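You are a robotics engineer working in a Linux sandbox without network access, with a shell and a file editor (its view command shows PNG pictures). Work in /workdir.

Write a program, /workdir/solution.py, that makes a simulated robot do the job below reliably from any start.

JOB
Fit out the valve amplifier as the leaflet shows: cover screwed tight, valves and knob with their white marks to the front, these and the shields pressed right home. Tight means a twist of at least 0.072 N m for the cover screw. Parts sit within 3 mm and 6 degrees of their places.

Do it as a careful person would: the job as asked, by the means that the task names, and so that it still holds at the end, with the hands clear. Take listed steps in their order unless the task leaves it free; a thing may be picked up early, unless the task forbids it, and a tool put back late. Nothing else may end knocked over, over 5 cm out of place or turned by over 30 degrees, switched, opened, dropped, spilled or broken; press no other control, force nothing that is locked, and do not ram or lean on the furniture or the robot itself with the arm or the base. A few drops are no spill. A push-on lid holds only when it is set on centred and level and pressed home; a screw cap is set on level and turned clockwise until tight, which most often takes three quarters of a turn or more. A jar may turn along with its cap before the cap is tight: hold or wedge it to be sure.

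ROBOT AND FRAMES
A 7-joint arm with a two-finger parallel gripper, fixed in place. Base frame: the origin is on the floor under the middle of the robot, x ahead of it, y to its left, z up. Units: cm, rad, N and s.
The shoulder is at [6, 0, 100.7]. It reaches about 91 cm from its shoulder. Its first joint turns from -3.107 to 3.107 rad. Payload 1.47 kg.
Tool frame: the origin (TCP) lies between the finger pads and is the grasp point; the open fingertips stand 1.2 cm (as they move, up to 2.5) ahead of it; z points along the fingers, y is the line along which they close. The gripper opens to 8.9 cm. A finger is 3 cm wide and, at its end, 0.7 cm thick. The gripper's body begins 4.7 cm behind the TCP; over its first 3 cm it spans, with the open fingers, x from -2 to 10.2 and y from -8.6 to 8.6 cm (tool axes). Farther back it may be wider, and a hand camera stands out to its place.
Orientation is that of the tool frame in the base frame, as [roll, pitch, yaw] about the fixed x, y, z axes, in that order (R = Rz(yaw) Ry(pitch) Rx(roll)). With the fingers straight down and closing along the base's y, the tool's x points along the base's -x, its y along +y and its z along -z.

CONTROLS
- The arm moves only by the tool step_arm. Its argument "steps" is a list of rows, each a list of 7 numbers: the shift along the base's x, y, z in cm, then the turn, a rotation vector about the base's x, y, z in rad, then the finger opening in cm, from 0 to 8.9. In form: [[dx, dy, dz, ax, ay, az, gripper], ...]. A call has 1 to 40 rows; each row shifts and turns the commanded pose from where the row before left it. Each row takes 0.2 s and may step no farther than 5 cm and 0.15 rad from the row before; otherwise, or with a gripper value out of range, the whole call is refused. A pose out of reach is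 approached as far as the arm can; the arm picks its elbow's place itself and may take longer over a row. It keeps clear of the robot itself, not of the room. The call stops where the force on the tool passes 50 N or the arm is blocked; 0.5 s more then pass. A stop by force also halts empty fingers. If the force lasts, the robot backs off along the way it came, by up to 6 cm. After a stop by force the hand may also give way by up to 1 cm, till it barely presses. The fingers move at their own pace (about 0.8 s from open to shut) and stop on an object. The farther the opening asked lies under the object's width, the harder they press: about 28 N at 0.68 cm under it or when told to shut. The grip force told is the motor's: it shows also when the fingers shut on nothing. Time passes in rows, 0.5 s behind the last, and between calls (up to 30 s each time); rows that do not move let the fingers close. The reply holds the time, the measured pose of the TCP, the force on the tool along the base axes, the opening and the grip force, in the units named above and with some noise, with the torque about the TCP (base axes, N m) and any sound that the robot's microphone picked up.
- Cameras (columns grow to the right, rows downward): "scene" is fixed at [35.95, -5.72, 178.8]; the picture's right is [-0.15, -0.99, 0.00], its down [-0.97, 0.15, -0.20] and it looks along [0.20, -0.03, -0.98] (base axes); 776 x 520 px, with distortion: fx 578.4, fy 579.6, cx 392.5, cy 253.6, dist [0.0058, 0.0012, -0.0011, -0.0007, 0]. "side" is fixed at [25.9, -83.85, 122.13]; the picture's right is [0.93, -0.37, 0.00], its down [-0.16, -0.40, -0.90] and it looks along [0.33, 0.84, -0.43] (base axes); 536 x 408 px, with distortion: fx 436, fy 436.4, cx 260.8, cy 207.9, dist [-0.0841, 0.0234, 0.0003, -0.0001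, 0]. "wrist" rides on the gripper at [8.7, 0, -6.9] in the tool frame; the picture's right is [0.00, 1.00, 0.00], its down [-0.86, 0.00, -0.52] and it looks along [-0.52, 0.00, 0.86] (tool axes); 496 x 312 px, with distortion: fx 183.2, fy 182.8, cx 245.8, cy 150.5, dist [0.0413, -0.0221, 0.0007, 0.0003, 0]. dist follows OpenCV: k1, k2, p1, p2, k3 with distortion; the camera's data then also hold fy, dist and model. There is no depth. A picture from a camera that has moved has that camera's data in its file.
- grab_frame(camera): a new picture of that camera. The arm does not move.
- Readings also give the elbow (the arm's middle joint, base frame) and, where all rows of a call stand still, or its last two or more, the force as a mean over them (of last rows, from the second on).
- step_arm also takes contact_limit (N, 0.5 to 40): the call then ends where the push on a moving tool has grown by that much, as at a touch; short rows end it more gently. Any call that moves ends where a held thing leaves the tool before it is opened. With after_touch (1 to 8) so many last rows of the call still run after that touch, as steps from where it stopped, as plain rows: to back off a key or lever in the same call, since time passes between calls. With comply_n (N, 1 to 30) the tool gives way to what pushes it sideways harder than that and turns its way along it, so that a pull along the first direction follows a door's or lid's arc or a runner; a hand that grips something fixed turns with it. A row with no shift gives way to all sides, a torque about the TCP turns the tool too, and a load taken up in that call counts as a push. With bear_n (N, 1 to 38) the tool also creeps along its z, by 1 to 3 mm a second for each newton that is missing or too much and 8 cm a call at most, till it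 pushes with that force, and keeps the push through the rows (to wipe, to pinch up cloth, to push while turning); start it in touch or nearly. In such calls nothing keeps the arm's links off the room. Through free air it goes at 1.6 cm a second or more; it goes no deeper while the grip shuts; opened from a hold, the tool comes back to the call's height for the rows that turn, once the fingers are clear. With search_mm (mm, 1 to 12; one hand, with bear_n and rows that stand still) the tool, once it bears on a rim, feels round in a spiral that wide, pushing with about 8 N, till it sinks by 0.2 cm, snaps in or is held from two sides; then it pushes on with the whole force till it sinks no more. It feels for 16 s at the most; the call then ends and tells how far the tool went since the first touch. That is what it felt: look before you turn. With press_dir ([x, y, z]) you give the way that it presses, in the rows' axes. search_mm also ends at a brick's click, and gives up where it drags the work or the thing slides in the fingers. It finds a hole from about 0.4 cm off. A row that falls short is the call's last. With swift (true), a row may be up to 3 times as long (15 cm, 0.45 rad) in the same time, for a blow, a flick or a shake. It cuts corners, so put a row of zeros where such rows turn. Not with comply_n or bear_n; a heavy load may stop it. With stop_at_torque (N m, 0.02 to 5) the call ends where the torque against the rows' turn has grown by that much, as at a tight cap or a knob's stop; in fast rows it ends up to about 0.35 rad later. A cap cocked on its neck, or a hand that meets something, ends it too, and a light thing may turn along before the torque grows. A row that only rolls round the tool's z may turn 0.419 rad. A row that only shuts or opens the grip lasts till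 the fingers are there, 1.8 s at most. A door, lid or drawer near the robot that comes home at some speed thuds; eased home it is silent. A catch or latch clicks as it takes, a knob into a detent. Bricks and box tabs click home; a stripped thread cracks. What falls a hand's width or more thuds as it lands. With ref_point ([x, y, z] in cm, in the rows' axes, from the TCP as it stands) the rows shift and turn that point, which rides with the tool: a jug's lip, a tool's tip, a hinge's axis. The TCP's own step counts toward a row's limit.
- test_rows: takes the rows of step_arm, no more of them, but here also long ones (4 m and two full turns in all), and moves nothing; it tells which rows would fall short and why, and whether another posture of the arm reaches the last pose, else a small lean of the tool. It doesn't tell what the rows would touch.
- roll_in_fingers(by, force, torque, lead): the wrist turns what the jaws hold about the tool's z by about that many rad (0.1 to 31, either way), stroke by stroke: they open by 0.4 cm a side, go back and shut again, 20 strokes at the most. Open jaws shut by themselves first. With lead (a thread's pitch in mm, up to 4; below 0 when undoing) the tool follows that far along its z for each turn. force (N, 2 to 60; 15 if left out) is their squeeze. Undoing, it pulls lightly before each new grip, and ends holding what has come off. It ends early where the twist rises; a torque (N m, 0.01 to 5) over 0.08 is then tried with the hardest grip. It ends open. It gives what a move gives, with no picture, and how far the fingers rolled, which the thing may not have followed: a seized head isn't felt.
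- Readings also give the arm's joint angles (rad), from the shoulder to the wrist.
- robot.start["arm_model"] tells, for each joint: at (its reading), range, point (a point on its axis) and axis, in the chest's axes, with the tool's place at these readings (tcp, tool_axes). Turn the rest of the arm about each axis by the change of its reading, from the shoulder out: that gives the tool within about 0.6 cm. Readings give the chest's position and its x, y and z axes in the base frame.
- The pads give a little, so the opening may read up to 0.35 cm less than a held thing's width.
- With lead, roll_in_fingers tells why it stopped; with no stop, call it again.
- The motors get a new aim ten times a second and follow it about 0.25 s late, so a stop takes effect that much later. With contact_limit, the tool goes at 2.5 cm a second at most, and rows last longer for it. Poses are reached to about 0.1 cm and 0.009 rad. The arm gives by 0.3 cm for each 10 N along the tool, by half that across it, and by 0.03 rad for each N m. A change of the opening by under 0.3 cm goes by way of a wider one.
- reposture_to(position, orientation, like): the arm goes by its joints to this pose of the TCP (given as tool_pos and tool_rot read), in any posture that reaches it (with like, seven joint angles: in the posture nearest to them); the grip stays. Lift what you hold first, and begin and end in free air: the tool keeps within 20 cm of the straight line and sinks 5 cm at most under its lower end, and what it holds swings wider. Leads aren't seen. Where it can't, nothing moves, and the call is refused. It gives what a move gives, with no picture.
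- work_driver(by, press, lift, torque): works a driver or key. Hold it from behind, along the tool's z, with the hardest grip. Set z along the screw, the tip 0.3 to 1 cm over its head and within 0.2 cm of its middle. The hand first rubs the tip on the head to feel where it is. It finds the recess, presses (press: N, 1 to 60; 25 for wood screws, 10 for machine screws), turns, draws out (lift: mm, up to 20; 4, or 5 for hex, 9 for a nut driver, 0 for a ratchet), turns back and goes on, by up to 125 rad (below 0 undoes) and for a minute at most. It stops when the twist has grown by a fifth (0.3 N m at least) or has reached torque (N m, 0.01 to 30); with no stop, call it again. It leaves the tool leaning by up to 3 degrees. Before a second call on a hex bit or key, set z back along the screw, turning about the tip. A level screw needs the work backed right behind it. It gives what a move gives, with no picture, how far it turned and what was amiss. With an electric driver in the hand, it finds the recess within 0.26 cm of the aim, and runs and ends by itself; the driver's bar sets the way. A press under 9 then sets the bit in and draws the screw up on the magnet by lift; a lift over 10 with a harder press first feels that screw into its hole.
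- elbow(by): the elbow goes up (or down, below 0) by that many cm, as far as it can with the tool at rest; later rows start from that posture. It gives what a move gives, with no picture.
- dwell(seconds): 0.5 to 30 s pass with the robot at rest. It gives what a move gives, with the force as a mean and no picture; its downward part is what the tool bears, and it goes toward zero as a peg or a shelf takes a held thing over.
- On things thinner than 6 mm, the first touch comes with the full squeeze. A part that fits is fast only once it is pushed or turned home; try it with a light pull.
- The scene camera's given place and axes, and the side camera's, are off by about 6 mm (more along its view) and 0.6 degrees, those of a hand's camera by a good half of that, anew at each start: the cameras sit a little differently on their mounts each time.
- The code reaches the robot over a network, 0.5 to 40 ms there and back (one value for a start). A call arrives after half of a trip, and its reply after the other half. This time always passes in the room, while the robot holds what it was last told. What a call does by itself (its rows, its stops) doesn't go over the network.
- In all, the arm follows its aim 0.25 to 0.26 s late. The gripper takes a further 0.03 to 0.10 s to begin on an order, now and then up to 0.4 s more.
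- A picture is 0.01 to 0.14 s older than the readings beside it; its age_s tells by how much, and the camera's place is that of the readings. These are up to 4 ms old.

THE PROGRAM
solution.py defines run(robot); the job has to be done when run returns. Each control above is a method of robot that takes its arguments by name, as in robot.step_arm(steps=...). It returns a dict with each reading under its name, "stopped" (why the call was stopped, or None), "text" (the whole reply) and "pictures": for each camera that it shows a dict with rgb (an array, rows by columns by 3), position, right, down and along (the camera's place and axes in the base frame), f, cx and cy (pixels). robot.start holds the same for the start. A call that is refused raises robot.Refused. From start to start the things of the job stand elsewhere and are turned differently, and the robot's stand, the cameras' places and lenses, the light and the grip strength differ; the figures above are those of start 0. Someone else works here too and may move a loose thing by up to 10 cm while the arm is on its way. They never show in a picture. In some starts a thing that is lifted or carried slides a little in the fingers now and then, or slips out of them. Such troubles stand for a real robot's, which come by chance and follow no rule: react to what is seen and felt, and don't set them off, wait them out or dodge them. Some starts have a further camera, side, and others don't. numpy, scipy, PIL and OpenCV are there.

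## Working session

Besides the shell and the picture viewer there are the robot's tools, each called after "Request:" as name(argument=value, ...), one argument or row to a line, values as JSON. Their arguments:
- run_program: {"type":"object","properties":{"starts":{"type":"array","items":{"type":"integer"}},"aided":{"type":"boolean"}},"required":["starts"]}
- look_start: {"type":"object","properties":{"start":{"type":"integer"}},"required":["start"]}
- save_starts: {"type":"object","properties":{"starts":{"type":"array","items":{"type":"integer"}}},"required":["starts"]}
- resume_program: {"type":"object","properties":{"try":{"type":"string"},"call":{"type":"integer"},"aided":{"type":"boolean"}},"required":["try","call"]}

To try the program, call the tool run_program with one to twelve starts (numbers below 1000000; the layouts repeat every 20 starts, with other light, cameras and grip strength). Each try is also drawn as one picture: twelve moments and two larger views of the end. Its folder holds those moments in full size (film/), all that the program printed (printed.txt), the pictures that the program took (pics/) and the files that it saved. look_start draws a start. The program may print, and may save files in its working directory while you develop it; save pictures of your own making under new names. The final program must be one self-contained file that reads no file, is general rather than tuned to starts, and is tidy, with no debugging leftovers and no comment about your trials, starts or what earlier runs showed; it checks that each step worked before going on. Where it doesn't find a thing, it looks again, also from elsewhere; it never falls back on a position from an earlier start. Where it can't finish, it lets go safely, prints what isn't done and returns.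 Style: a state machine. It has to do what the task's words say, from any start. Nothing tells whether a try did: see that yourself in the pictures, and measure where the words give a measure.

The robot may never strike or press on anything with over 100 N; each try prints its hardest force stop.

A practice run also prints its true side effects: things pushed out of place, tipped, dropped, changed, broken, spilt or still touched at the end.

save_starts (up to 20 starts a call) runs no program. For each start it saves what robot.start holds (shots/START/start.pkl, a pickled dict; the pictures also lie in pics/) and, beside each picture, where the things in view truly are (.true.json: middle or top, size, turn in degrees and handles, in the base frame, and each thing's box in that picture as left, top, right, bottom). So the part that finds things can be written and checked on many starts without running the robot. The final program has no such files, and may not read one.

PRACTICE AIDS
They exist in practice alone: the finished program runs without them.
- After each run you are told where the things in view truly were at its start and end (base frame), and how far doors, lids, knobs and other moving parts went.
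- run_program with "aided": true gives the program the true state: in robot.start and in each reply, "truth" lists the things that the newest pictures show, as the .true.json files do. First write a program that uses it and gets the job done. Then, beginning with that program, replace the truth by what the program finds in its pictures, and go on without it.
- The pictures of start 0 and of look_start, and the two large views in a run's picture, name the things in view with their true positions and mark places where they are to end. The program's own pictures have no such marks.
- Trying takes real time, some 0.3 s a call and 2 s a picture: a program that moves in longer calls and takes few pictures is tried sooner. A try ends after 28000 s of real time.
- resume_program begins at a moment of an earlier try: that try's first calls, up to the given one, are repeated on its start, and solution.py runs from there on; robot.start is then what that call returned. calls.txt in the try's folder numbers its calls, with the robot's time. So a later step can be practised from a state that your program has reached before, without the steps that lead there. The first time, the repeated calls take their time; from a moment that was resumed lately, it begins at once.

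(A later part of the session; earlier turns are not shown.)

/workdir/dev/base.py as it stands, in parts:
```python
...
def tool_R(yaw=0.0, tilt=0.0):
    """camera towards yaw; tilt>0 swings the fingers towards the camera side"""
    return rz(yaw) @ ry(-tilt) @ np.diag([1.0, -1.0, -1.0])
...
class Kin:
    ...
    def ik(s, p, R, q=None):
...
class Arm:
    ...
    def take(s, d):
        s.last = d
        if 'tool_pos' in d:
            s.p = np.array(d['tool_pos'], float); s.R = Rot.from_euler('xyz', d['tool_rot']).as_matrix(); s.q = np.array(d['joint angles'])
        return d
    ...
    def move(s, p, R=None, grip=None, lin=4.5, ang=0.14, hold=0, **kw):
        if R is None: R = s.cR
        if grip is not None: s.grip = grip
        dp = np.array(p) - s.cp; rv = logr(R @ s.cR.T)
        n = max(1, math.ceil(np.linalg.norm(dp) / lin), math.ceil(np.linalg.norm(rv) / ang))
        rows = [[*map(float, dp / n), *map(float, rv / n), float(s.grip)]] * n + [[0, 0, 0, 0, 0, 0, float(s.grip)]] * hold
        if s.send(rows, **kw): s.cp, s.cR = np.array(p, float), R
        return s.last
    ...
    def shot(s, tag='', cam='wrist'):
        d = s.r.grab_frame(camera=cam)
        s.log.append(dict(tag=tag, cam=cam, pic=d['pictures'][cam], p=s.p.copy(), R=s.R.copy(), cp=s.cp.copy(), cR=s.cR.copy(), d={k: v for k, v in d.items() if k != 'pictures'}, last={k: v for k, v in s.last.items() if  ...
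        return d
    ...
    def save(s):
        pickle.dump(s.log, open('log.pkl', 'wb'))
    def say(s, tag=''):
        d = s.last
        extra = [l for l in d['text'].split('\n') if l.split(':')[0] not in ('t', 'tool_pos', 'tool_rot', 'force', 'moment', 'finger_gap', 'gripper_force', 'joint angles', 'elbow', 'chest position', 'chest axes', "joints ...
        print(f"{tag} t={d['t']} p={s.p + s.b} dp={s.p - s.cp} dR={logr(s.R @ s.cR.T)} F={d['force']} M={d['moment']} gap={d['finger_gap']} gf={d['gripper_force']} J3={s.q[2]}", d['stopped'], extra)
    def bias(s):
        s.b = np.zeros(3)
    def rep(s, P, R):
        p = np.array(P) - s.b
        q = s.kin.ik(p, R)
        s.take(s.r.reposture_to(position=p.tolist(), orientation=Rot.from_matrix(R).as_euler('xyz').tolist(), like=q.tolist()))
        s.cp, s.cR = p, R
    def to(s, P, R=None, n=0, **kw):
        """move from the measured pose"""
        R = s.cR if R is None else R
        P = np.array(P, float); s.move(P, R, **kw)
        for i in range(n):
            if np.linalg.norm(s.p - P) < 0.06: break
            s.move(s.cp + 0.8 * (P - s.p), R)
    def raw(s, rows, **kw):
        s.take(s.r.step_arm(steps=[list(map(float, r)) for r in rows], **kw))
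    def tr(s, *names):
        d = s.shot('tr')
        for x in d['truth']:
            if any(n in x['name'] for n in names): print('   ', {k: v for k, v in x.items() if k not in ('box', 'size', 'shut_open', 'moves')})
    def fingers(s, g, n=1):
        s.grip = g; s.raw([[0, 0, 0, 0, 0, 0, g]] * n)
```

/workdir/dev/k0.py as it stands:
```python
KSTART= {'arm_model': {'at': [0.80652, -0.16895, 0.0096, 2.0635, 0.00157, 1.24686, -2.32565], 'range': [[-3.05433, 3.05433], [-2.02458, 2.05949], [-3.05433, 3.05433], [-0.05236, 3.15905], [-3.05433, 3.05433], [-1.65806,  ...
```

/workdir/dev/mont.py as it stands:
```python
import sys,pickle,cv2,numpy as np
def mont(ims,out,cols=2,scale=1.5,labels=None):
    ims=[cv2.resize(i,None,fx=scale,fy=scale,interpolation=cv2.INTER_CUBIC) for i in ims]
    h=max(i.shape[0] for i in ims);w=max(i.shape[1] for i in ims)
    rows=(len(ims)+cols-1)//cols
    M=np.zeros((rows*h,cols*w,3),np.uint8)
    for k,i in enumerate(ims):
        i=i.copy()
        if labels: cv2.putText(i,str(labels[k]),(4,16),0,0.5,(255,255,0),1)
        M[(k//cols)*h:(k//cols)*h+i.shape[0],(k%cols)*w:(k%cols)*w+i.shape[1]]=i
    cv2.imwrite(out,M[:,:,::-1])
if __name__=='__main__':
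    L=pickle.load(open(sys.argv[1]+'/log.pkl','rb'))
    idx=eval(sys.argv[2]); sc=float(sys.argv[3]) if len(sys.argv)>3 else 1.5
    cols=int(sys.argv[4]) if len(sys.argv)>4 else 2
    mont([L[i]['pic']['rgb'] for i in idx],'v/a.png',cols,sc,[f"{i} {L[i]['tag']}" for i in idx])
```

Request:
resume_program(
  try="004_start0",
  call=37,
  aided=true,
)

```text
start 0: the program ran to its end; ended at 55 s after 18 calls; force stops 0; side effects: triode tool power is still touched; picture: runs/005_start0/film.png
truly, at the start (base frame, cm): amplifier chassis middle [53.8, -8.0, 78.5], turned -90.0 degrees; transformer cover middle [52.6, -36.4, 75.6], turned -88.0 degrees; cover screw middle [62.6, -36.9, 75.6], turned 164.0 degrees; cover screw middle [61.6, -40.3, 75.6], turned 164.0 degrees; volume knob middle [52.9, -27.6, 73.9], turned -50.0 degrees; rectifier valve middle [65.8, 16.9, 79.5], turned -141.0 degrees; driver valve middle [53.3, 23.3, 78.6], turned 159.0 degrees; driver valve middle [57.8, 16.3, 78.6], turned -126.0 degrees; power valve middle [61.3, 23.8, 80.4], turned 144.0 degrees; power valve middle [69.3, 24.3, 80.4], turned -161.0 degrees; valve shield middle [44.2, -31.2, 77.1], turned 180.0 degrees; valve shield middle [45.7, -41.5, 77.1], turned 179.0 degrees; cross screwdriver middle [45.0, 36.0, 74.5], turned -90.0 degrees; electric cross screwdriver middle [62.7, 38.5, 88.9], turned -90.0 degrees; woofer screw middle [52.3, 33.1, 75.6], turned 180.0 degrees; woofer screw middle [52.3, 36.7, 75.6], turned 180.0 degrees
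truly, at the end (base frame, cm): amplifier chassis middle [53.8, -8.0, 78.5], turned -90.0 degrees; transformer cover middle [60.4, -7.9, 81.4], turned -90.0 degrees; cover screw middle [62.6, -36.9, 75.6], turned 164.0 degrees; cover screw middle [61.6, -40.3, 75.6], turned 164.0 degrees; volume knob middle [52.9, -27.6, 73.9], turned -50.0 degrees; rectifier valve middle [65.8, 16.9, 79.5], turned -141.0 degrees; driver valve middle [53.3, 23.3, 78.6], turned 159.0 degrees; driver valve middle [57.8, 16.3, 78.6], turned -126.0 degrees; power valve middle [61.3, 23.8, 80.4], turned 144.0 degrees; power valve middle [69.3, 24.3, 80.4], turned -161.0 degrees; valve shield middle [44.2, -31.2, 77.1], turned 180.0 degrees; valve shield middle [45.7, -41.5, 77.1], turned 179.0 degrees; electric cross screwdriver middle [72.4, -35.9, 97.8], turned -112.0 degrees; way bar (green end pushed in: it drives in; red: o middle [71.9, -35.7, 92.8], slid to 0.5 (shut -0.5, open 0.5); electric cross screwdriver shaft middle [72.3, -35.9, 87.5], turned to -0.0 degrees (shut 0.0, open 360.0); blue screwdriver block middle [72.3, -36.2, 76.5], turned -113.0 degrees
truly, parts that move: way bar (green end pushed in: it drives in; red: o slides from -5 (shut) to 5 (open) mm: 5 at the start, 5 to 5 on the way, 5 at the end; electric cross screwdriver shaft turns from 0 (shut) to 360 (open) degrees: -0 at the start, -0 to -0 on the way, -0 at the end
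[-0.01, 0.0, 1.0], 'pivot': [72.4, -36.3, 73.6], 'now': -0.0}
in t=48.1 p=[ 71.71 -36.08  87.19] dp=[-0.095  0.15   0.09 ] dR=[ 0.     0.001 -0.002] F=[0.0, 0.2, -0.5] M=[0.0, -0.01, 0.02] gap=8.89 gf=0.1 J3=0.068 None []
in t=50.3 p=[ 71.89 -36.2   87.03] dp=[0.069 0.015 0.082] dR=[ 0.001  0.001 -0.001] F=[-0.2, -0.2, 0.4] M=[0.01, 0.0, -0.02] gap=8.89 gf=0.0 J3=0.066 None []
[-0.546  0.737  0.066  1.525  1.019  0.255  1.848]
    {'name': 'electric cross screwdriver', 'centre': [72.5, -36.5, 88.9], 'yaw': -113.0, 'tilt': 1, 'foot_top_z': [82.2, 95.6]}
    {'name': 'way bar (green end pushed in: it drives in; red: o', 'centre': [72.0, -36.2, 83.9], 'axis': [-0.92, 0.4, 0.01], 'now': 0.5}
    {'name': 'electric cross screwdriver shaft', 'centre': [72.4, -36.3, 78.5], 'axis': [0.0, -0.01, 1.0], 'pivot': [72.4, -36.3, 73.6], 'now': -0.0}
grip t=52.1 p=[ 71.82 -36.25  87.1 ] dp=[-0.001 -0.035  0.152] dR=[-0.001 -0.002 -0.002] F=[0.2, -0.3, 0.7] M=[0.02, -0.01, 0.03] gap=4.94 gf=27.8 J3=0.072 None ['mean force: [-0.05, 0.1, 0.1]']
    {'name': 'electric cross screwdriver', 'centre': [72.4, -36.3, 88.9], 'yaw': -113.0, 'tilt': 0, 'foot_top_z': [82.2, 95.6]}
    {'name': 'way bar (green end pushed in: it drives in; red: o', 'centre': [71.9, -36.1, 83.9], 'axis': [-0.92, 0.38, 0.01], 'now': 0.5}
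    {'name': 'electric cross screwdriver shaft', 'centre': [72.4, -36.3, 78.5], 'axis': [0.0, 0.0, 1.0], 'pivot': [72.4, -36.3, 73.6], 'now': -0.0}
up t=53.7 p=[ 71.83 -35.83  95.99] dp=[ 0.025  0.4   -0.11 ] dR=[ 0.001  0.001 -0.002] F=[0.4, 0.3, -4.5] M=[-0.01, -0.02, 0.0] gap=4.92 gf=28.1 J3=-0.082 None []
    {'name': 'cover screw', 'centre': [62.6, -36.9, 75.6], 'yaw': 164.0, 'tilt': 0, 'foot_top_z': [74.6, 76.6]}
    {'name': 'cover screw', 'centre': [61.6, -40.3, 75.6], 'yaw': 164.0, 'tilt': 0, 'foot_top_z': [74.6, 76.6]}
    {'name': 'electric cross screwdriver', 'centre': [72.5, -35.9, 97.8], 'yaw': -112.0, 'tilt': 1, 'foot_top_z': [91.1, 104.5]}
    {'name': 'way bar (green end pushed in: it drives in; red: o', 'centre': [71.9, -35.7, 92.7], 'axis': [-0.92, 0.38, 0.01], 'now': 0.5}
    {'name': 'electric cross screwdriver shaft', 'centre': [72.3, -35.9, 87.4], 'axis': [0.01, 0.0, 1.0], 'pivot': [72.3, -35.8, 82.5], 'now': -0.0}
[-0.452  0.588 -0.082  1.534  0.866  0.396  2.072]
dwell t=55.2 p=[ 71.78 -35.8   96.05] dp=[-0.025  0.43  -0.05 ] dR=[0. 0. 0.] F=[-0.3, 0.3, -3.5] M=[-0.03, 0.08, 0.02] gap=4.92 gf=27.1 J3=-0.08 None ['mean force: [-0.06, 0.08, -3.38]']
```

```bash
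cd /workdir; d=$(ls -d runs/* | tail -1); cat $d/printed.txt | head -22; python3 dev/mont.py $d "[1,2,3,4,5,6]" 1.5
```

```text
rep t=42.9 p=[ 61.97 -34.78  99.94] dp=[-0.032  0.073 -0.059] dR=[ 0.001  0.002 -0.001] F=[0.9, 0.5, 0.7] M=[0.02, 0.02, 0.02] gap=8.89 gf=0.0 J3=-0.007 None []
[-0.579  0.253 -0.007  1.899  0.904  0.401  1.953]
    {'name': 'electric cross screwdriver', 'centre': [72.3, -36.3, 88.9], 'yaw': -113.0, 'tilt': 0, 'foot_top_z': [82.2, 95.6]}
    {'name': 'way bar (green end pushed in: it drives in; red: o', 'centre': [71.9, -36.1, 83.8], 'axis': [-0.92, 0.4, -0.01], 'now': 0.5}
    {'name': 'electric cross screwdriver shaft', 'centre': [72.4, -36.3, 78.5], 'axis': [-0.01, 0.0, 1.0], 'pivot': [72.4, -36.3, 73.6], 'now': -0.0}
pre t=44.8 p=[ 67.18 -35.49  92.21] dp=[0.277 0.052 0.16 ] dR=[ 0.001  0.    -0.001] F=[0.0, 0.1, -0.3] M=[-0.04, 0.0, -0.02] gap=8.89 gf=0.1 J3=0.059 None []
    {'name': 'electric cross screwdriver', 'centre': [72.3, -36.3, 88.9], 'yaw': -113.0, 'tilt': 0, 'foot_top_z': [82.2, 95.6]}
    {'name': 'way bar (green end pushed in: it drives in; red: o', 'centre': [71.9, -36.1, 83.8], 'axis': [-0.92, 0.4, -0.01], 'now': 0.5}
    {'name': 'electric cross screwdriver shaft', 'centre': [72.4, -36.3, 78.5], 'axis': [-0.01, 0.0, 1.0], 'pivot': [72.4, -36.3, 73.6], 'now': -0.0}
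in t=48.1 p=[ 71.71 -36.08  87.19] dp=[-0.095  0.15   0.09 ] dR=[ 0.     0.001 -0.002] F=[0.0, 0.2, -0.5] M=[0.0, -0.01, 0.02] gap=8.89 gf=0.1 J3=0.068 None []
in t=50.3 p=[ 71.89 -36.2   87.03] dp=[0.069 0.015 0.082] dR=[ 0.001  0.001 -0.001] F=[-0.2, -0.2, 0.4] M=[0.01, 0.0, -0.02] gap=8.89 gf=0.0 J3=0.066 None []
[-0.546  0.737  0.066  1.525  1.019  0.255  1.848]
    {'name': 'electric cross screwdriver', 'centre': [72.5, -36.5, 88.9], 'yaw': -113.0, 'tilt': 1, 'foot_top_z': [82.2, 95.6]}
    {'name': 'way bar (green end pushed in: it drives in; red: o', 'centre': [72.0, -36.2, 83.9], 'axis': [-0.92, 0.4, 0.01], 'now': 0.5}
    {'name': 'electric cross screwdriver shaft', 'centre': [72.4, -36.3, 78.5], 'axis': [0.0, -0.01, 1.0], 'pivot': [72.4, -36.3, 73.6], 'now': -0.0}
grip t=52.1 p=[ 71.82 -36.25  87.1 ] dp=[-0.001 -0.035  0.152] dR=[-0.001 -0.002 -0.002] F=[0.2, -0.3, 0.7] M=[0.02, -0.01, 0.03] gap=4.94 gf=27.8 J3=0.072 None ['mean force: [-0.05, 0.1, 0.1]']
    {'name': 'electric cross screwdriver', 'centre': [72.4, -36.3, 88.9], 'yaw': -113.0, 'tilt': 0, 'foot_top_z': [82.2, 95.6]}
    {'name': 'way bar (green end pushed in: it drives in; red: o', 'centre': [71.9, -36.1, 83.9], 'axis': [-0.92, 0.38, 0.01], 'now': 0.5}
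    {'name': 'electric cross screwdriver shaft', 'centre': [72.4, -36.3, 78.5], 'axis': [0.0, 0.0, 1.0], 'pivot': [72.4, -36.3, 73.6], 'now': -0.0}
up t=53.7 p=[ 71.83 -35.83  95.99] dp=[ 0.025  0.4   -0.11 ] dR=[ 0.001  0.001 -0.002] F=[0.4, 0.3, -4.5] M=[-0.01, -0.02, 0.0] gap=4.92 gf=28.1 J3=-0.082 None []
    {'name': 'cover screw', 'centre': [62.6, -36.9, 75.6], 'yaw': 164.0, 'tilt': 0, 'foot_top_z': [74.6, 76.6]}
    {'name': 'cover screw', 'centre': [61.6, -40.3, 75.6], 'yaw': 164.0, 'tilt': 0, 'foot_top_z': [74.6, 76.6]}
```

View /workdir/v/a.png

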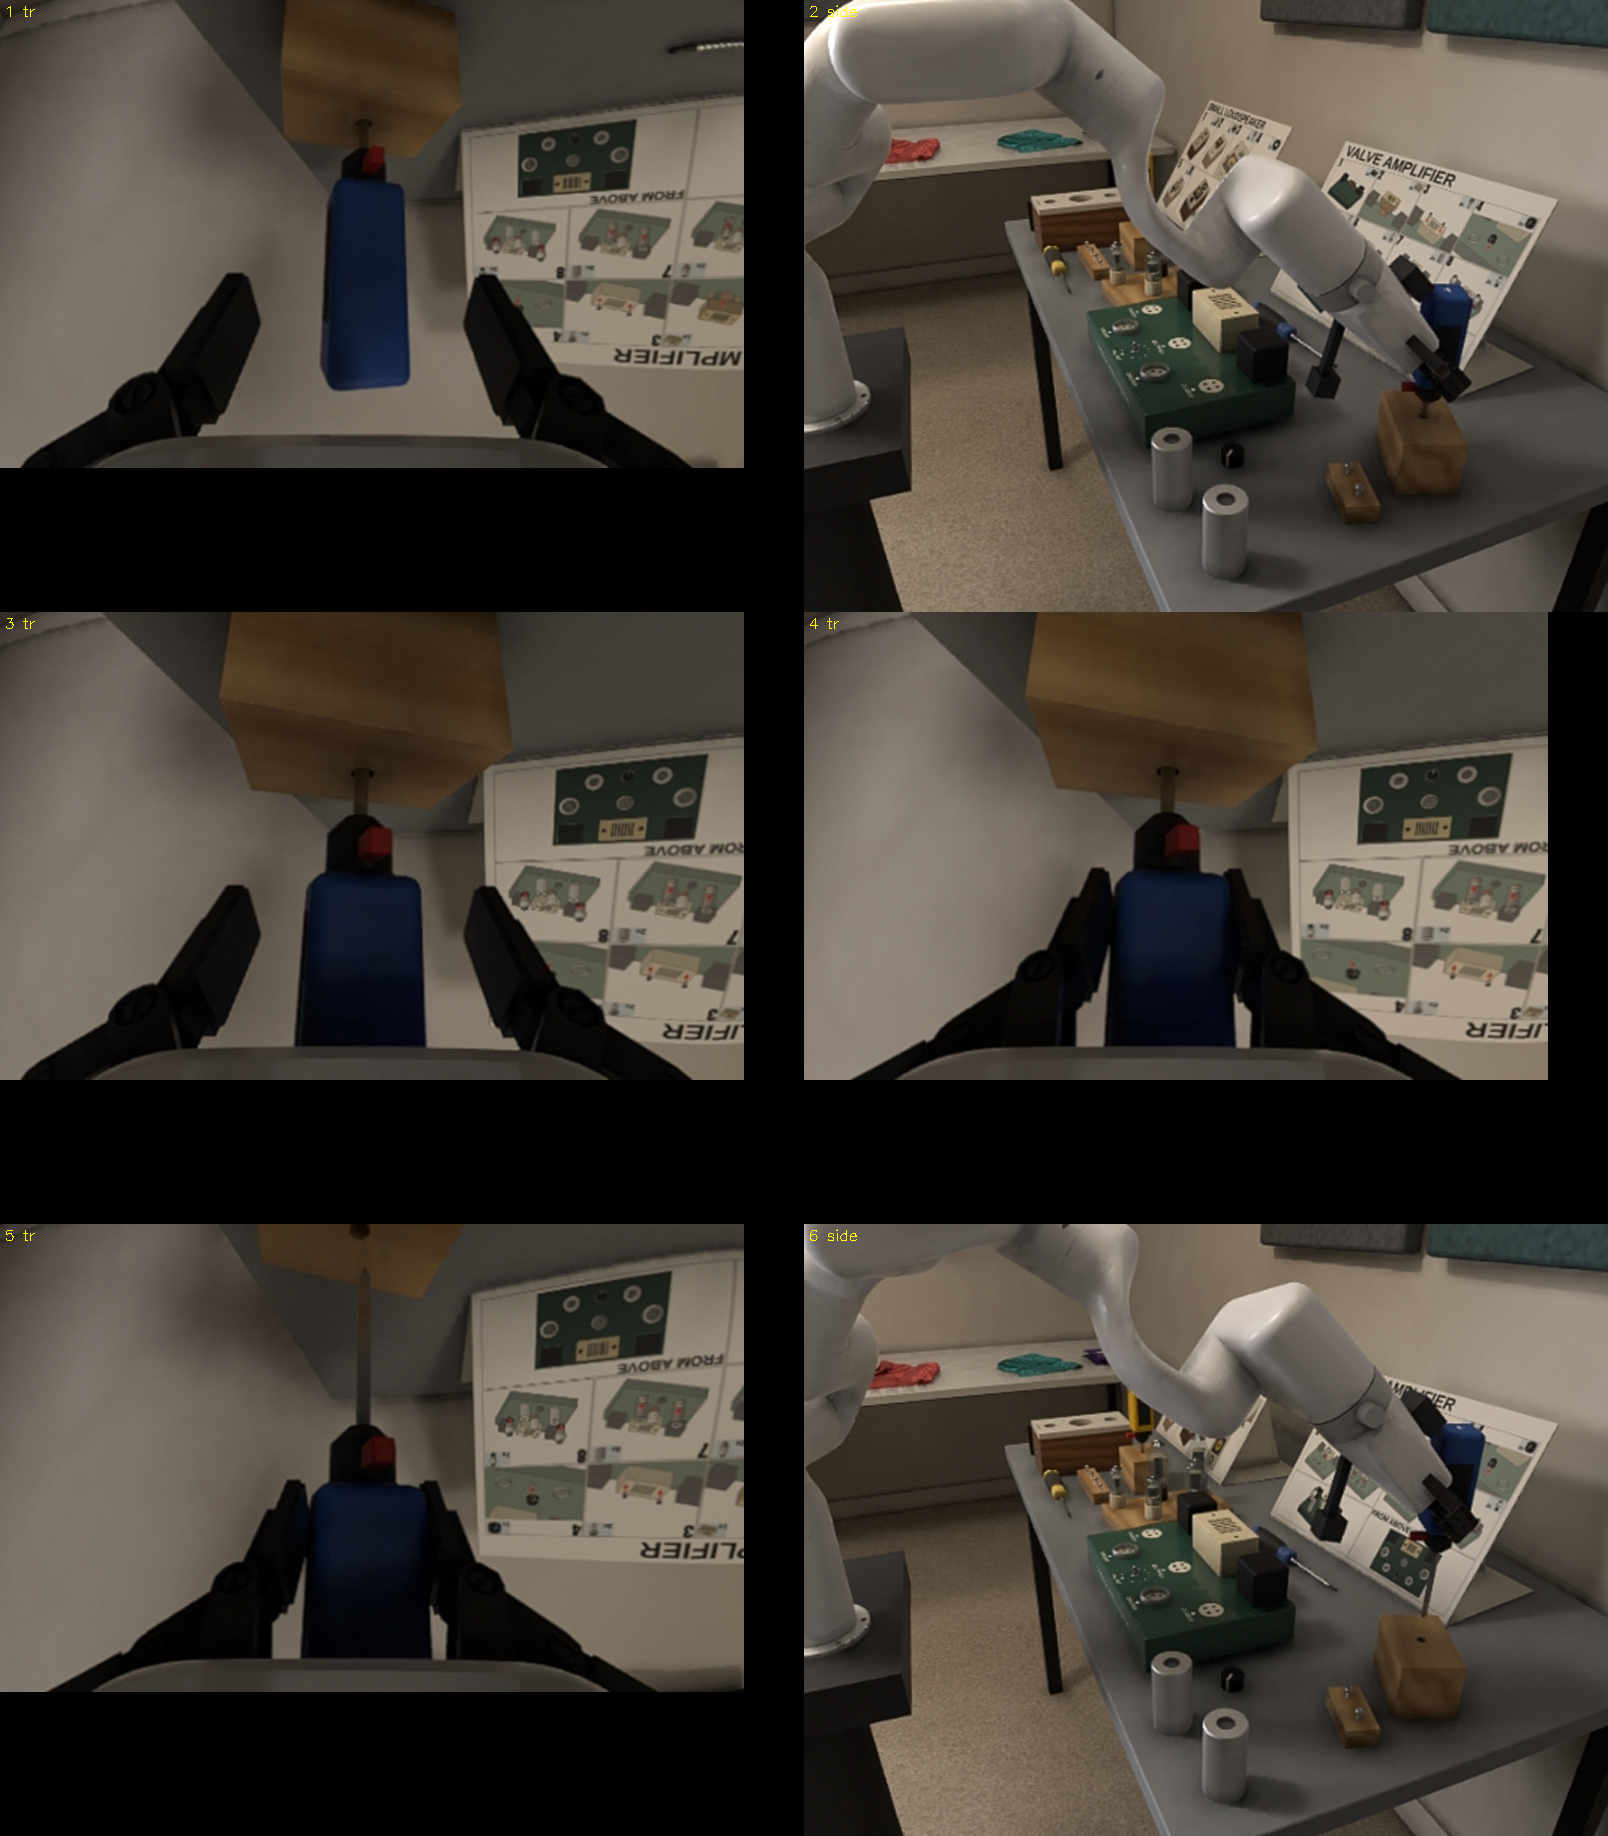

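```bash
cd /workdir; python3 -c "
import sys; sys.path.insert(0,'dev')
from base import *
d=pickle.load(open('shots/0/start.pkl','rb')); k=Kin(d)
for r in (65,72,76,81,85,87):
  for th in (15,25,35,45,55):
    s=''
    for de in (0,6,15,30):
      for z in (89,98):
        q=k.ik(np.array([6+r,0,z]),tool_R(math.pi+math.radians(de),-math.radians(th)))
        s+=' |  --  --  -- ' if q is None else f' |{q[3]:.2f} {q[5]:.2f} {(q[6]+math.pi)%(2*math.pi)-math.pi:.2f}'
    if '.' in s: print(r,th,s)
"
```

```text
65 15  |1.67 0.71 3.14 |1.54 0.93 3.14 |1.67 0.71 3.00 |1.54 0.93 3.01 |1.66 0.73 2.79 |1.52 0.95 2.81 |1.62 0.78 2.46 |1.48 1.00 2.50
65 25  |1.87 0.41 3.14 |1.77 0.63 3.14 |1.87 0.41 2.94 |1.76 0.63 2.97 |1.85 0.45 2.65 |1.74 0.67 2.72 |1.78 0.57 2.24 |1.68 0.77 2.35
65 35  |2.02 0.10 -3.14 |1.95 0.33 3.14 |2.01 0.13 2.71 |1.94 0.34 2.88 |1.96 0.22 2.28 |1.91 0.41 2.53 |1.88 0.43 1.88 |1.82 0.58 2.11
65 45  |2.13 -0.20 3.14 |2.09 0.03 -3.14 |  --  --  --  |2.05 0.07 2.53 |1.93 0.14 1.52 |1.99 0.21 2.09 |1.91 0.40 1.42 |1.91 0.48 1.75
65 55  |2.20 -0.50 3.14 |2.19 -0.28 3.14 |2.18 -0.50 -2.95 |2.09 -0.29 -2.45 |1.91 0.24 0.83 |1.96 0.17 1.35 |1.94 0.48 1.01 |1.95 0.48 1.34
72 15  |1.25 0.87 3.14 |1.07 1.10 3.14 |1.25 0.87 3.01 |1.06 1.10 3.02 |1.23 0.89 2.81 |1.04 1.12 2.83 |1.18 0.95 2.50 |0.97 1.19 2.53
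72 25  |1.51 0.54 3.14 |1.39 0.75 3.14 |1.51 0.55 2.96 |1.39 0.76 2.98 |1.49 0.58 2.70 |1.37 0.79 2.76 |1.41 0.70 2.33 |1.28 0.90 2.41
72 35  |1.70 0.23 -3.14 |1.62 0.43 3.14 |1.69 0.25 2.83 |1.61 0.45 2.91 |1.65 0.32 2.45 |1.58 0.50 2.60 |1.56 0.51 2.04 |1.48 0.67 2.20
72 45  |1.83 -0.07 -3.14 |1.78 0.13 -3.14 |1.73 0.02 2.19 |1.76 0.16 2.69 |1.69 0.17 1.86 |1.71 0.28 2.26 |1.63 0.43 1.63 |1.60 0.53 1.89
72 55  |1.90 -0.37 3.14 |1.90 -0.17 3.14 |1.86 -0.37 -2.80 |1.70 0.00 1.75 |1.64 0.19 1.11 |1.71 0.18 1.60 |1.65 0.47 1.20 |1.66 0.49 1.49
76 15  |0.87 1.03 3.14 |  --  --  --  |0.87 1.04 3.02 |  --  --  --  |0.84 1.06 2.83 |  --  --  --  |0.73 1.14 2.53 |  --  --  -- 
76 25  |1.25 0.65 3.14 |1.10 0.86 3.14 |1.25 0.66 2.98 |1.10 0.87 2.99 |1.22 0.69 2.73 |1.07 0.90 2.78 |1.13 0.81 2.38 |0.95 1.02 2.45
76 35  |1.48 0.32 -3.14 |1.39 0.52 3.14 |1.47 0.34 2.88 |1.38 0.53 2.93 |1.43 0.40 2.53 |1.35 0.58 2.65 |1.33 0.59 2.13 |1.23 0.75 2.27
76 45  |1.63 0.01 -3.14 |1.58 0.20 -3.14 |1.58 0.07 2.47 |1.56 0.23 2.77 |1.52 0.21 2.06 |1.51 0.33 2.36 |1.43 0.47 1.76 |1.39 0.58 1.98
76 55  |1.71 -0.28 3.14 |1.70 -0.10 -3.14 |1.62 -0.28 -2.53 |1.58 0.02 2.07 |1.48 0.18 1.33 |1.54 0.20 1.79 |1.47 0.47 1.34 |1.47 0.51 1.61
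81 25  |0.71 0.88 3.14 |  --  --  --  |0.70 0.89 3.00 |  --  --  --  |0.62 0.95 2.79 |  --  --  --  |  --  --  --  |  --  --  -- 
81 35  |1.12 0.48 3.14 |1.00 0.68 3.14 |1.11 0.49 2.93 |0.99 0.69 2.96 |1.07 0.55 2.63 |0.94 0.75 2.71 |0.92 0.74 2.26 |0.73 0.94 2.38
81 45  |1.32 0.15 -3.14 |1.27 0.33 3.14 |1.30 0.18 2.71 |1.26 0.35 2.85 |1.24 0.30 2.30 |1.20 0.44 2.49 |1.11 0.55 1.95 |1.05 0.68 2.12
81 55  |1.43 -0.15 3.14 |1.42 0.02 -3.14 |  --  --  --  |1.37 0.08 2.44 |1.25 0.19 1.67 |1.30 0.25 2.04 |1.19 0.49 1.55 |1.18 0.55 1.78
85 35  |0.53 0.74 3.14 |  --  --  --  |0.50 0.76 2.97 |  --  --  --  |  --  --  --  |  --  --  --  |  --  --  --  |  --  --  -- 
85 45  |0.98 0.30 -3.14 |0.90 0.48 3.14 |0.97 0.32 2.84 |0.89 0.50 2.91 |0.90 0.42 2.48 |0.81 0.59 2.61 |0.65 0.70 2.15 |  --  --  -- 
85 55  |1.14 -0.01 -3.14 |1.13 0.14 -3.14 |1.07 0.07 2.37 |1.10 0.18 2.68 |1.00 0.24 1.99 |1.03 0.32 2.26 |0.87 0.54 1.77 |0.84 0.63 1.97
87 45  |0.70 0.43 3.14 |0.47 0.68 3.14 |0.68 0.45 2.90 |  --  --  --  |0.55 0.57 2.60 |  --  --  --  |  --  --  --  |  --  --  -- 
87 55  |0.94 0.08 -3.14 |0.93 0.23 -3.14 |0.90 0.13 2.58 |0.91 0.26 2.77 |0.82 0.29 2.17 |0.82 0.39 2.39 |0.55 0.62 1.96 |  --  --  -- 
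```

```bash
cd /workdir; cat > dev/e5.py <<'E'
def run(robot):
    a = Arm(robot); a.bias()
    a.kin = Kin(KSTART)
    yaw = math.radians(157); R = tool_R(yaw, -math.radians(30))
    P = np.array([72.3, -36.3, 92.0])
    a.fingers(8.9)
    a.to(a.cp + [0, 0, 9])
    a.rep(P - R[:, 2] * 12, R); a.say('rep'); print(a.q)
    a.to(P, R, contact_limit=4); a.to(P, R, n=2); a.say('in'); print(a.q)
    a.fingers(0); a.say('grip'); a.tr('shaft')
    tip = a.R.T @ (np.array([72.36, -36.31, 73.6]) - a.p); print(tip)
    a.to(P + [0, 0, 8], R, lin=2); a.say('up'); a.tr('shaft'); print(a.q, a.p + a.R @ tip)
    R = tool_R(math.radians(170), -math.radians(30))
    S = np.array([62.6, -36.9, 76.6])
    def tipto(X, n=3):
        a.to(X - R @ tip, R)
        for i in range(n):
            e = X - (a.p + a.R @ tip)
            if np.linalg.norm(e) < 0.05: break
            a.move(a.cp + 0.8 * e, R)
        print('tip', a.p + a.R @ tip, i)
    a.to(S + [0, 0, 5] - R @ tip, R); a.shot('above')
    tipto(S + [0, 0, 0.4]); a.tr('shaft', 'cover screw')
    a.raw([[0, 0, -0.1, 0, 0, 0, 0]] * 12, contact_limit=2.5); a.say('touch'); print(a.p + a.R @ tip); a.tr('shaft', 'cover screw')
    a.raw([[0, 0, 0, 0, 0, 0, 0]] * 8, bear_n=5, press_dir=[0, 0, -1]); a.say('bear'); print(a.p + a.R @ tip); a.tr('shaft', 'cover screw')
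    a.raw([[0, 0, 0.3, 0, 0, 0, 0]] * 10); a.say('lift'); print(a.p + a.R @ tip); a.tr('shaft', 'cover screw')
    a.save()
E
cat dev/base.py dev/k0.py dev/e5.py > solution.py
```

```text
(no output)
```

Request:
resume_program(
  try="004_start0",
  call=37,
  aided=true,
)

```text
start 0: the program ran to its end; ended at 65 s after 23 calls; force stops 0; side effects: triode tool power is still touched; picture: runs/006_start0/film.png
truly, at the start (base frame, cm): amplifier chassis middle [53.8, -8.0, 78.5], turned -90.0 degrees; transformer cover middle [52.6, -36.4, 75.6], turned -88.0 degrees; cover screw middle [62.6, -36.9, 75.6], turned 164.0 degrees; cover screw middle [61.6, -40.3, 75.6], turned 164.0 degrees; volume knob middle [52.9, -27.6, 73.9], turned -50.0 degrees; rectifier valve middle [65.8, 16.9, 79.5], turned -141.0 degrees; driver valve middle [53.3, 23.3, 78.6], turned 159.0 degrees; driver valve middle [57.8, 16.3, 78.6], turned -126.0 degrees; power valve middle [61.3, 23.8, 80.4], turned 144.0 degrees; power valve middle [69.3, 24.3, 80.4], turned -161.0 degrees; valve shield middle [44.2, -31.2, 77.1], turned 180.0 degrees; valve shield middle [45.7, -41.5, 77.1], turned 179.0 degrees; cross screwdriver middle [45.0, 36.0, 74.5], turned -90.0 degrees; electric cross screwdriver middle [62.7, 38.5, 88.9], turned -90.0 degrees; woofer screw middle [52.3, 33.1, 75.6], turned 180.0 degrees; woofer screw middle [52.3, 36.7, 75.6], turned 180.0 degrees
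truly, at the end (base frame, cm): amplifier chassis middle [53.8, -8.0, 78.5], turned -90.0 degrees; transformer cover middle [60.4, -7.9, 81.4], turned -90.0 degrees; cover screw middle [62.6, -36.8, 75.6], turned 20.0 degrees; cover screw middle [61.6, -40.3, 75.6], turned 164.0 degrees; volume knob middle [52.9, -27.6, 73.9], turned -50.0 degrees; rectifier valve middle [65.8, 16.9, 79.5], turned -141.0 degrees; driver valve middle [53.3, 23.3, 78.6], turned 159.0 degrees; driver valve middle [57.8, 16.3, 78.6], turned -126.0 degrees; power valve middle [61.3, 23.8, 80.4], turned 144.0 degrees; power valve middle [69.3, 24.3, 80.4], turned -161.0 degrees; valve shield middle [44.2, -31.2, 77.1], turned 180.0 degrees; valve shield middle [45.7, -41.5, 77.1], turned 179.0 degrees; electric cross screwdriver middle [62.5, -36.8, 94.3], turned -101.0 degrees; way bar (green end pushed in: it drives in; red: o middle [62.0, -36.8, 89.2], slid to 0.5 (shut -0.5, open 0.5); electric cross screwdriver shaft middle [62.6, -36.9, 83.9], turned to -152.8 degrees (shut 0.0, open 360.0); blue screwdriver block middle [72.4, -36.3, 76.5], turned -114.0 degrees
truly, parts that move: way bar (green end pushed in: it drives in; red: o slides from -5 (shut) to 5 (open) mm: 5 at the start, 5 to 5 on the way, 5 at the end; electric cross screwdriver shaft turns from 0 (shut) to 360 (open) degrees: -0 at the start, -152.8 to -0 on the way, -152.8 at the end
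screwdriver shaft', 'centre': [62.5, -36.9, 82.0], 'axis': [-0.01, 0.0, 1.0], 'pivot': [62.6, -36.9, 77.1], 'now': 0.0}
    {'name': 'cover screw block', 'centre': [62.1, -38.6, 74.2], 'yaw': -106.0, 'tilt': 0, 'foot_top_z': [73.0, 75.4]}
touch t=60.0 p=[ 62.6  -36.87  94.69] dp=[-0.048  0.013 -0.843] dR=[ 0.    -0.001  0.   ] F=[0.5, 0.3, -3.0] M=[0.05, -0.05, -0.02] gap=4.19 gf=27.9 J3=0.061 stopped in row 12: the force on the tool changed by as much as was asked; the commanded pose now lies on the row's line, as far along as the tool got ["stopped in row 12: the force on the tool changed by as much as was asked; the commanded pose now lies on the row's line, as far along as the tool got"]
[ 62.667 -36.925  76.3  ]
    {'name': 'cover screw', 'centre': [62.7, -36.9, 75.6], 'yaw': 166.0, 'tilt': 2, 'foot_top_z': [74.6, 76.6]}
    {'name': 'cover screw', 'centre': [61.6, -40.3, 75.6], 'yaw': 164.0, 'tilt': 0, 'foot_top_z': [74.6, 76.6]}
    {'name': 'electric cross screwdriver shaft', 'centre': [62.7, -36.9, 81.2], 'axis': [-0.01, 0.0, 1.0], 'pivot': [62.7, -36.9, 76.3], 'now': 0.0}
    {'name': 'cover screw block', 'centre': [62.1, -38.6, 74.2], 'yaw': -106.0, 'tilt': 0, 'foot_top_z': [73.0, 75.4]}
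bear t=62.1 p=[ 62.58 -36.82  94.69] dp=[-0.068  0.063 -0.843] dR=[ 0.    -0.001  0.   ] F=[-0.7, 0.8, 2.0] M=[0.11, 0.07, 0.04] gap=4.19 gf=27.4 J3=0.061 None ['mean force: [-0.57, 0.3, 2.14]']
[ 62.647 -36.875  76.3  ]
    {'name': 'cover screw', 'centre': [62.7, -36.8, 75.6], 'yaw': 64.0, 'tilt': 0, 'foot_top_z': [74.6, 76.6]}
    {'name': 'cover screw', 'centre': [61.6, -40.3, 75.6], 'yaw': 164.0, 'tilt': 0, 'foot_top_z': [74.6, 76.6]}
    {'name': 'electric cross screwdriver shaft', 'centre': [62.7, -36.8, 81.2], 'axis': [-0.01, 0.0, 1.0], 'pivot': [62.7, -36.8, 76.3], 'now': -110.2}
    {'name': 'cover screw block', 'centre': [62.1, -38.6, 74.2], 'yaw': -106.0, 'tilt': 0, 'foot_top_z': [73.0, 75.4]}
lift t=64.6 p=[ 62.51 -36.85  97.34] dp=[-0.138  0.033  1.807] dR=[-0.    -0.003  0.   ] F=[0.4, -0.6, -3.4] M=[-0.01, 0.0, -0.02] gap=4.19 gf=28.1 J3=0.044 None []
[ 62.614 -36.912  78.95 ]
    {'name': 'cover screw', 'centre': [62.6, -36.8, 75.6], 'yaw': 20.0, 'tilt': 0, 'foot_top_z': [74.6, 76.6]}
    {'name': 'cover screw', 'centre': [61.6, -40.3, 75.6], 'yaw': 164.0, 'tilt': 0, 'foot_top_z': [74.6, 76.6]}
    {'name': 'electric cross screwdriver shaft', 'centre': [62.6, -36.9, 83.9], 'axis': [-0.01, 0.0, 1.0], 'pivot': [62.6, -36.9, 79.0], 'now': -152.8}
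```

```bash
cd /workdir; d=$(ls -d runs/* | tail -1); cat $d/printed.txt | head -16; python3 -c "
import sys; sys.path.insert(0,'dev')
from mont import *
L=pickle.load(open('$d/log.pkl','rb'))
mont([np.clip(L[i]['pic']['rgb'][0:130,190:300]*1.4,0,255).astype('u1') for i in range(1,7)],'v/a.png',3,4)
"
```

```text
rep t=42.8 p=[ 66.78 -33.98 102.32] dp=[ 0.003 -0.024 -0.072] dR=[0.002 0.001 0.001] F=[0.9, 0.5, 0.6] M=[0.02, 0.02, 0.02] gap=8.89 gf=0.0 J3=-0.023 None []
[-0.504  0.398 -0.023  1.559  0.115  0.67   2.95 ]
in t=49.5 p=[ 72.33 -36.3   91.95] dp=[0.254 0.032 0.07 ] dR=[0.    0.002 0.002] F=[-0.2, 0.5, 0.9] M=[-0.05, 0.03, -0.01] gap=8.89 gf=0.1 J3=-0.031 None []
[-0.487  0.71  -0.031  1.367  0.141  0.548  2.936]
grip t=51.3 p=[ 72.35 -36.28  91.99] dp=[0.274 0.052 0.11 ] dR=[0.002 0.001 0.003] F=[-0.4, 0.0, 0.0] M=[0.02, -0.01, -0.01] gap=4.19 gf=28.0 J3=-0.031 None ['mean force: [-0.13, 0.19, -0.1]']
    {'name': 'electric cross screwdriver shaft', 'centre': [72.4, -36.3, 78.5], 'axis': [-0.01, 0.0, 1.0], 'pivot': [72.4, -36.3, 73.6], 'now': -0.0}
[ 9.151 -0.049 15.951]
up t=52.9 p=[ 72.27 -36.3  100.03] dp=[-0.03  0.    0.03] dR=[0.    0.002 0.002] F=[-0.4, 0.3, -3.6] M=[-0.01, 0.01, 0.01] gap=4.19 gf=27.8 J3=-0.061 None []
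    {'name': 'electric cross screwdriver shaft', 'centre': [72.3, -36.3, 86.5], 'axis': [0.0, 0.0, 1.0], 'pivot': [72.3, -36.3, 81.6], 'now': 0.0}
[-0.471  0.644 -0.061  1.243  0.14   0.74   2.951] [ 72.268 -36.359  81.64 ]
tip [ 62.598 -36.973  77.08 ] 2
    {'name': 'cover screw', 'centre': [62.6, -36.9, 75.6], 'yaw': 164.0, 'tilt': 0, 'foot_top_z': [74.6, 76.6]}
    {'name': 'cover screw', 'centre': [61.6, -40.3, 75.6], 'yaw': 164.0, 'tilt': 0, 'foot_top_z': [74.6, 76.6]}
    {'name': 'electric cross screwdriver shaft', 'centre': [62.5, -36.9, 82.0], 'axis': [-0.01, 0.0, 1.0], 'pivot': [62.6, -36.9, 77.1], 'now': 0.0}
    {'name': 'cover screw block', 'centre': [62.1, -38.6, 74.2], 'yaw': -106.0, 'tilt': 0, 'foot_top_z': [73.0, 75.4]}
touch t=60.0 p=[ 62.6  -36.87  94.69] dp=[-0.048  0.013 -0.843] dR=[ 0.    -0.001  0.   ] F=[0.5, 0.3, -3.0] M=[0.05, -0.05, -0.02] gap=4.19 gf=27.9 J3=0.061 stopped in row 12: the force on the tool changed by as much as was asked; the commanded pose now lies on the row's line, as far along as the tool got ["stopped in row 12: the force on the tool changed by as much as was asked; the commanded pose now lies on the row's line, as far along as the tool got"]
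```

View /workdir/v/a.png

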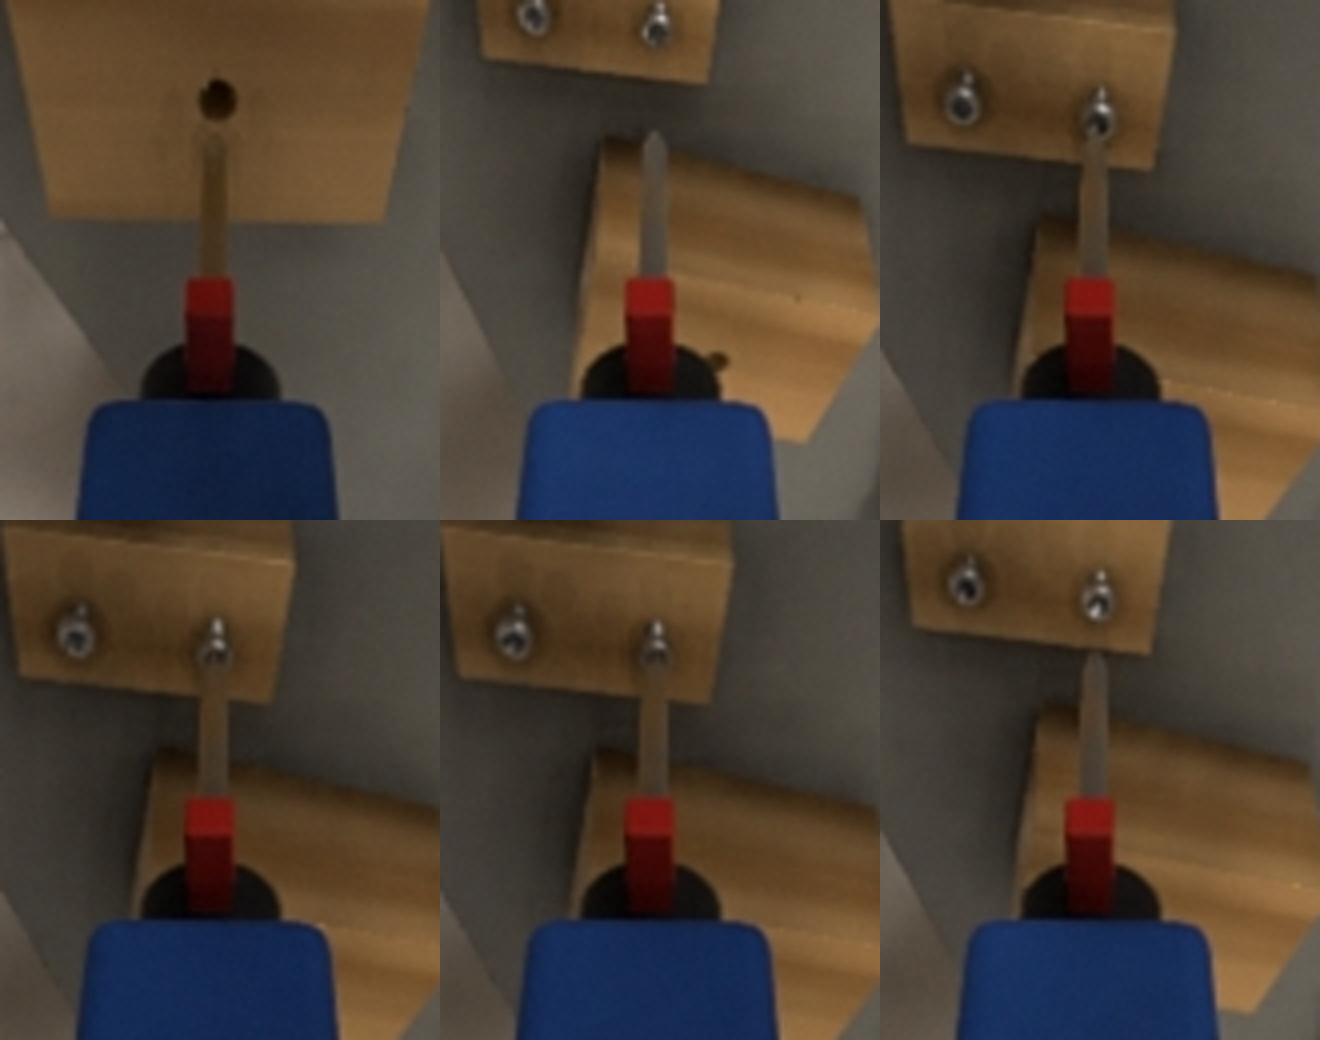

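```bash
cd /workdir; tail -12 runs/006_start0/calls.txt | tr '\n' ';'; cat > dev/e6.py <<'E'
def run(robot):
    a = Arm(robot); a.bias(); a.grip = 0
    tip = np.array([9.151, -0.049, 15.951])
    def st(t): a.say(t); print('  tip', a.p + a.R @ tip); a.tr('shaft', 'cover screw')
    a.raw([[0, 0, -0.1, 0, 0, 0, 0]] * 12, contact_limit=2.0); st('touch')
    a.raw([[0, 0, 0, 0, 0, 0, 0]] * 8, bear_n=2.5, press_dir=[0, 0, -1]); st('bear')
    a.raw([[0, 0, 0.05, 0, 0, 0, 0]] * 10); st('lift')
    a.raw([[0, 0, 0.05, 0, 0, 0, 0]] * 10); st('lift')
    a.raw([[0, 0, 0.1, 0, 0, 0, 0]] * 10); st('lift')
    a.save()
E
sed -i "s/if any(n in x\['name'\] for n in names): print('   ', .*/if any(n in x['name'] for n in names) and 'block' not in x['name']: print('    ', x['name'][-12:], *[x[k] for k in ('centre', 'yaw', 'tilt', 'pivot', 'now') if k in x])/" dev/base.py
sed -i "s/, d\['stopped'\], extra)/, [e[:150] for e in extra])/" dev/base.py
cat dev/base.py dev/e6.py > solution.py
```

```text
49 54.0 s grab_frame;50 55.0 s step_arm;51 55.7 s step_arm;52 56.4 s step_arm;53 57.1 s step_arm;54 57.1 s grab_frame;55 60.0 s step_arm;56 60.0 s grab_frame;57 62.1 s step_arm;58 62.1 s grab_frame;59 64.6 s step_arm;60 64.6 s grab_frame;
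```

Request:
resume_program(
  try="006_start0",
  call=53,
  aided=true,
)

```text
start 0: the program ran to its end; ended at 70 s after 10 calls; force stops 0; side effects: triode tool power is still touched; picture: runs/007_start0/film.png
truly, at the start (base frame, cm): amplifier chassis middle [53.8, -8.0, 78.5], turned -90.0 degrees; transformer cover middle [52.6, -36.4, 75.6], turned -88.0 degrees; cover screw middle [62.6, -36.9, 75.6], turned 164.0 degrees; cover screw middle [61.6, -40.3, 75.6], turned 164.0 degrees; volume knob middle [52.9, -27.6, 73.9], turned -50.0 degrees; rectifier valve middle [65.8, 16.9, 79.5], turned -141.0 degrees; driver valve middle [53.3, 23.3, 78.6], turned 159.0 degrees; driver valve middle [57.8, 16.3, 78.6], turned -126.0 degrees; power valve middle [61.3, 23.8, 80.4], turned 144.0 degrees; power valve middle [69.3, 24.3, 80.4], turned -161.0 degrees; valve shield middle [44.2, -31.2, 77.1], turned 180.0 degrees; valve shield middle [45.7, -41.5, 77.1], turned 179.0 degrees; cross screwdriver middle [45.0, 36.0, 74.5], turned -90.0 degrees; electric cross screwdriver middle [62.7, 38.5, 88.9], turned -90.0 degrees; woofer screw middle [52.3, 33.1, 75.6], turned 180.0 degrees; woofer screw middle [52.3, 36.7, 75.6], turned 180.0 degrees
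truly, at the end (base frame, cm): amplifier chassis middle [53.8, -8.0, 78.5], turned -90.0 degrees; transformer cover middle [60.4, -7.9, 81.4], turned -90.0 degrees; cover screw middle [62.6, -36.9, 75.6], turned 172.0 degrees; cover screw middle [61.6, -40.3, 75.6], turned 164.0 degrees; volume knob middle [52.9, -27.6, 73.9], turned -50.0 degrees; rectifier valve middle [65.8, 16.9, 79.5], turned -141.0 degrees; driver valve middle [53.3, 23.3, 78.6], turned 159.0 degrees; driver valve middle [57.8, 16.3, 78.6], turned -126.0 degrees; power valve middle [61.3, 23.8, 80.4], turned 144.0 degrees; power valve middle [69.3, 24.3, 80.4], turned -161.0 degrees; valve shield middle [44.2, -31.2, 77.1], turned 180.0 degrees; valve shield middle [45.7, -41.5, 77.1], turned 179.0 degrees; electric cross screwdriver middle [62.6, -36.8, 93.7], turned -101.0 degrees; way bar (green end pushed in: it drives in; red: o middle [62.1, -36.7, 88.7], slid to 0.5 (shut -0.5, open 0.5); electric cross screwdriver shaft middle [62.7, -36.9, 83.3], turned to 0.0 degrees (shut 0.0, open 360.0); blue screwdriver block middle [72.4, -36.3, 76.5], turned -114.0 degrees
truly, parts that move: way bar (green end pushed in: it drives in; red: o slides from -5 (shut) to 5 (open) mm: 5 at the start, 5 to 5 on the way, 5 at the end; electric cross screwdriver shaft turns from 0 (shut) to 360 (open) degrees: -0 at the start, -0 to -0 on the way, 0 at the end
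touch t=60.0 p=[ 62.57 -36.85  94.67] dp=[ 0.1   0.06 -0.81] dR=[0.002 0.002 0.001] F=[-0.8, -0.3, -2.7] M=[0.02, -0.01, -0.01] gap=4.2 gf=28.1 J3=0.061 ["stopped in row 12: the force on the tool changed by as much as was asked; the commanded pose now lies on the row's line, as far along as the tool got"]
  tip [ 62.638 -36.902  76.281]
     cover screw [62.7, -36.9, 75.6] 172.0 1
     cover screw [61.6, -40.3, 75.6] 164.0 0
     driver shaft [62.6, -36.9, 81.2] [62.7, -36.9, 76.3] 0.0
bear t=62.1 p=[ 62.6  -36.76  94.68] dp=[ 0.13  0.15 -0.8 ] dR=[0.    0.002 0.   ] F=[-0.5, -0.8, -0.8] M=[0.01, 0.02, -0.02] gap=4.2 gf=27.8 J3=0.061 ['mean force: [-0.19, 0.03, -0.18]']
  tip [ 62.662 -36.847  76.291]
     cover screw [62.7, -36.8, 75.6] 172.0 3
     cover screw [61.6, -40.3, 75.6] 164.0 0
     driver shaft [62.6, -36.8, 81.2] [62.7, -36.8, 76.3] 0.0
lift t=64.7 p=[ 62.49 -36.83  95.16] dp=[ 0.02  0.08 -0.32] dR=[0. 0. 0.] F=[0.4, -0.2, -2.6] M=[0.04, 0.0, 0.01] gap=4.2 gf=27.6 J3=0.058 []
  tip [ 62.588 -36.923  76.771]
     cover screw [62.6, -36.9, 75.6] 172.0 0
     cover screw [61.6, -40.3, 75.6] 164.0 0
     driver shaft [62.5, -36.9, 81.7] [62.6, -36.9, 76.8] 0.0
lift t=67.2 p=[ 62.62 -36.74  95.55] dp=[0.15 0.17 0.07] dR=[0. 0. 0.] F=[-0.3, -1.1, -3.1] M=[-0.02, -0.03, -0.02] gap=4.2 gf=27.9 J3=0.054 []
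  tip [ 62.718 -36.833  77.161]
     cover screw [62.6, -36.9, 75.6] 172.0 0
     cover screw [61.6, -40.3, 75.6] 164.0 0
     driver shaft [62.7, -36.8, 82.1] [62.7, -36.8, 77.2] 0.0
lift t=69.7 p=[ 62.62 -36.81  96.81] dp=[0.15 0.1  1.33] dR=[0. 0. 0.] F=[0.0, 0.0, -2.9] M=[-0.02, 0.0, -0.01] gap=4.2 gf=28.1 J3=0.047 []
  tip [ 62.718 -36.903  78.421]
     cover screw [62.6, -36.9, 75.6] 172.0 0
     cover screw [61.6, -40.3, 75.6] 164.0 0
     driver shaft [62.7, -36.9, 83.3] [62.7, -36.9, 78.4] 0.0
```

```bash
cd /workdir; cat > dev/e6.py <<'E'
def run(robot):
    a = Arm(robot); a.bias(); a.grip = 0
    tip = np.array([9.151, -0.049, 15.951])
    def st(t): a.say(t); print('  tip', a.p + a.R @ tip); a.tr('shaft', 'cover screw')
    a.raw([[0, 0, -0.1, 0, 0, 0, 0]] * 3); st('near')
    a.take(robot.work_driver(by=1.0, press=5, lift=15, torque=0.05)); st('work'); print(a.last['text'].split('\n')[-2:])
    a.raw([[0, 0, 0.1, 0, 0, 0, 0]] * 10); st('lift')
    a.save()
E
cat dev/base.py dev/e6.py > solution.py
```

```text
(no output)
```

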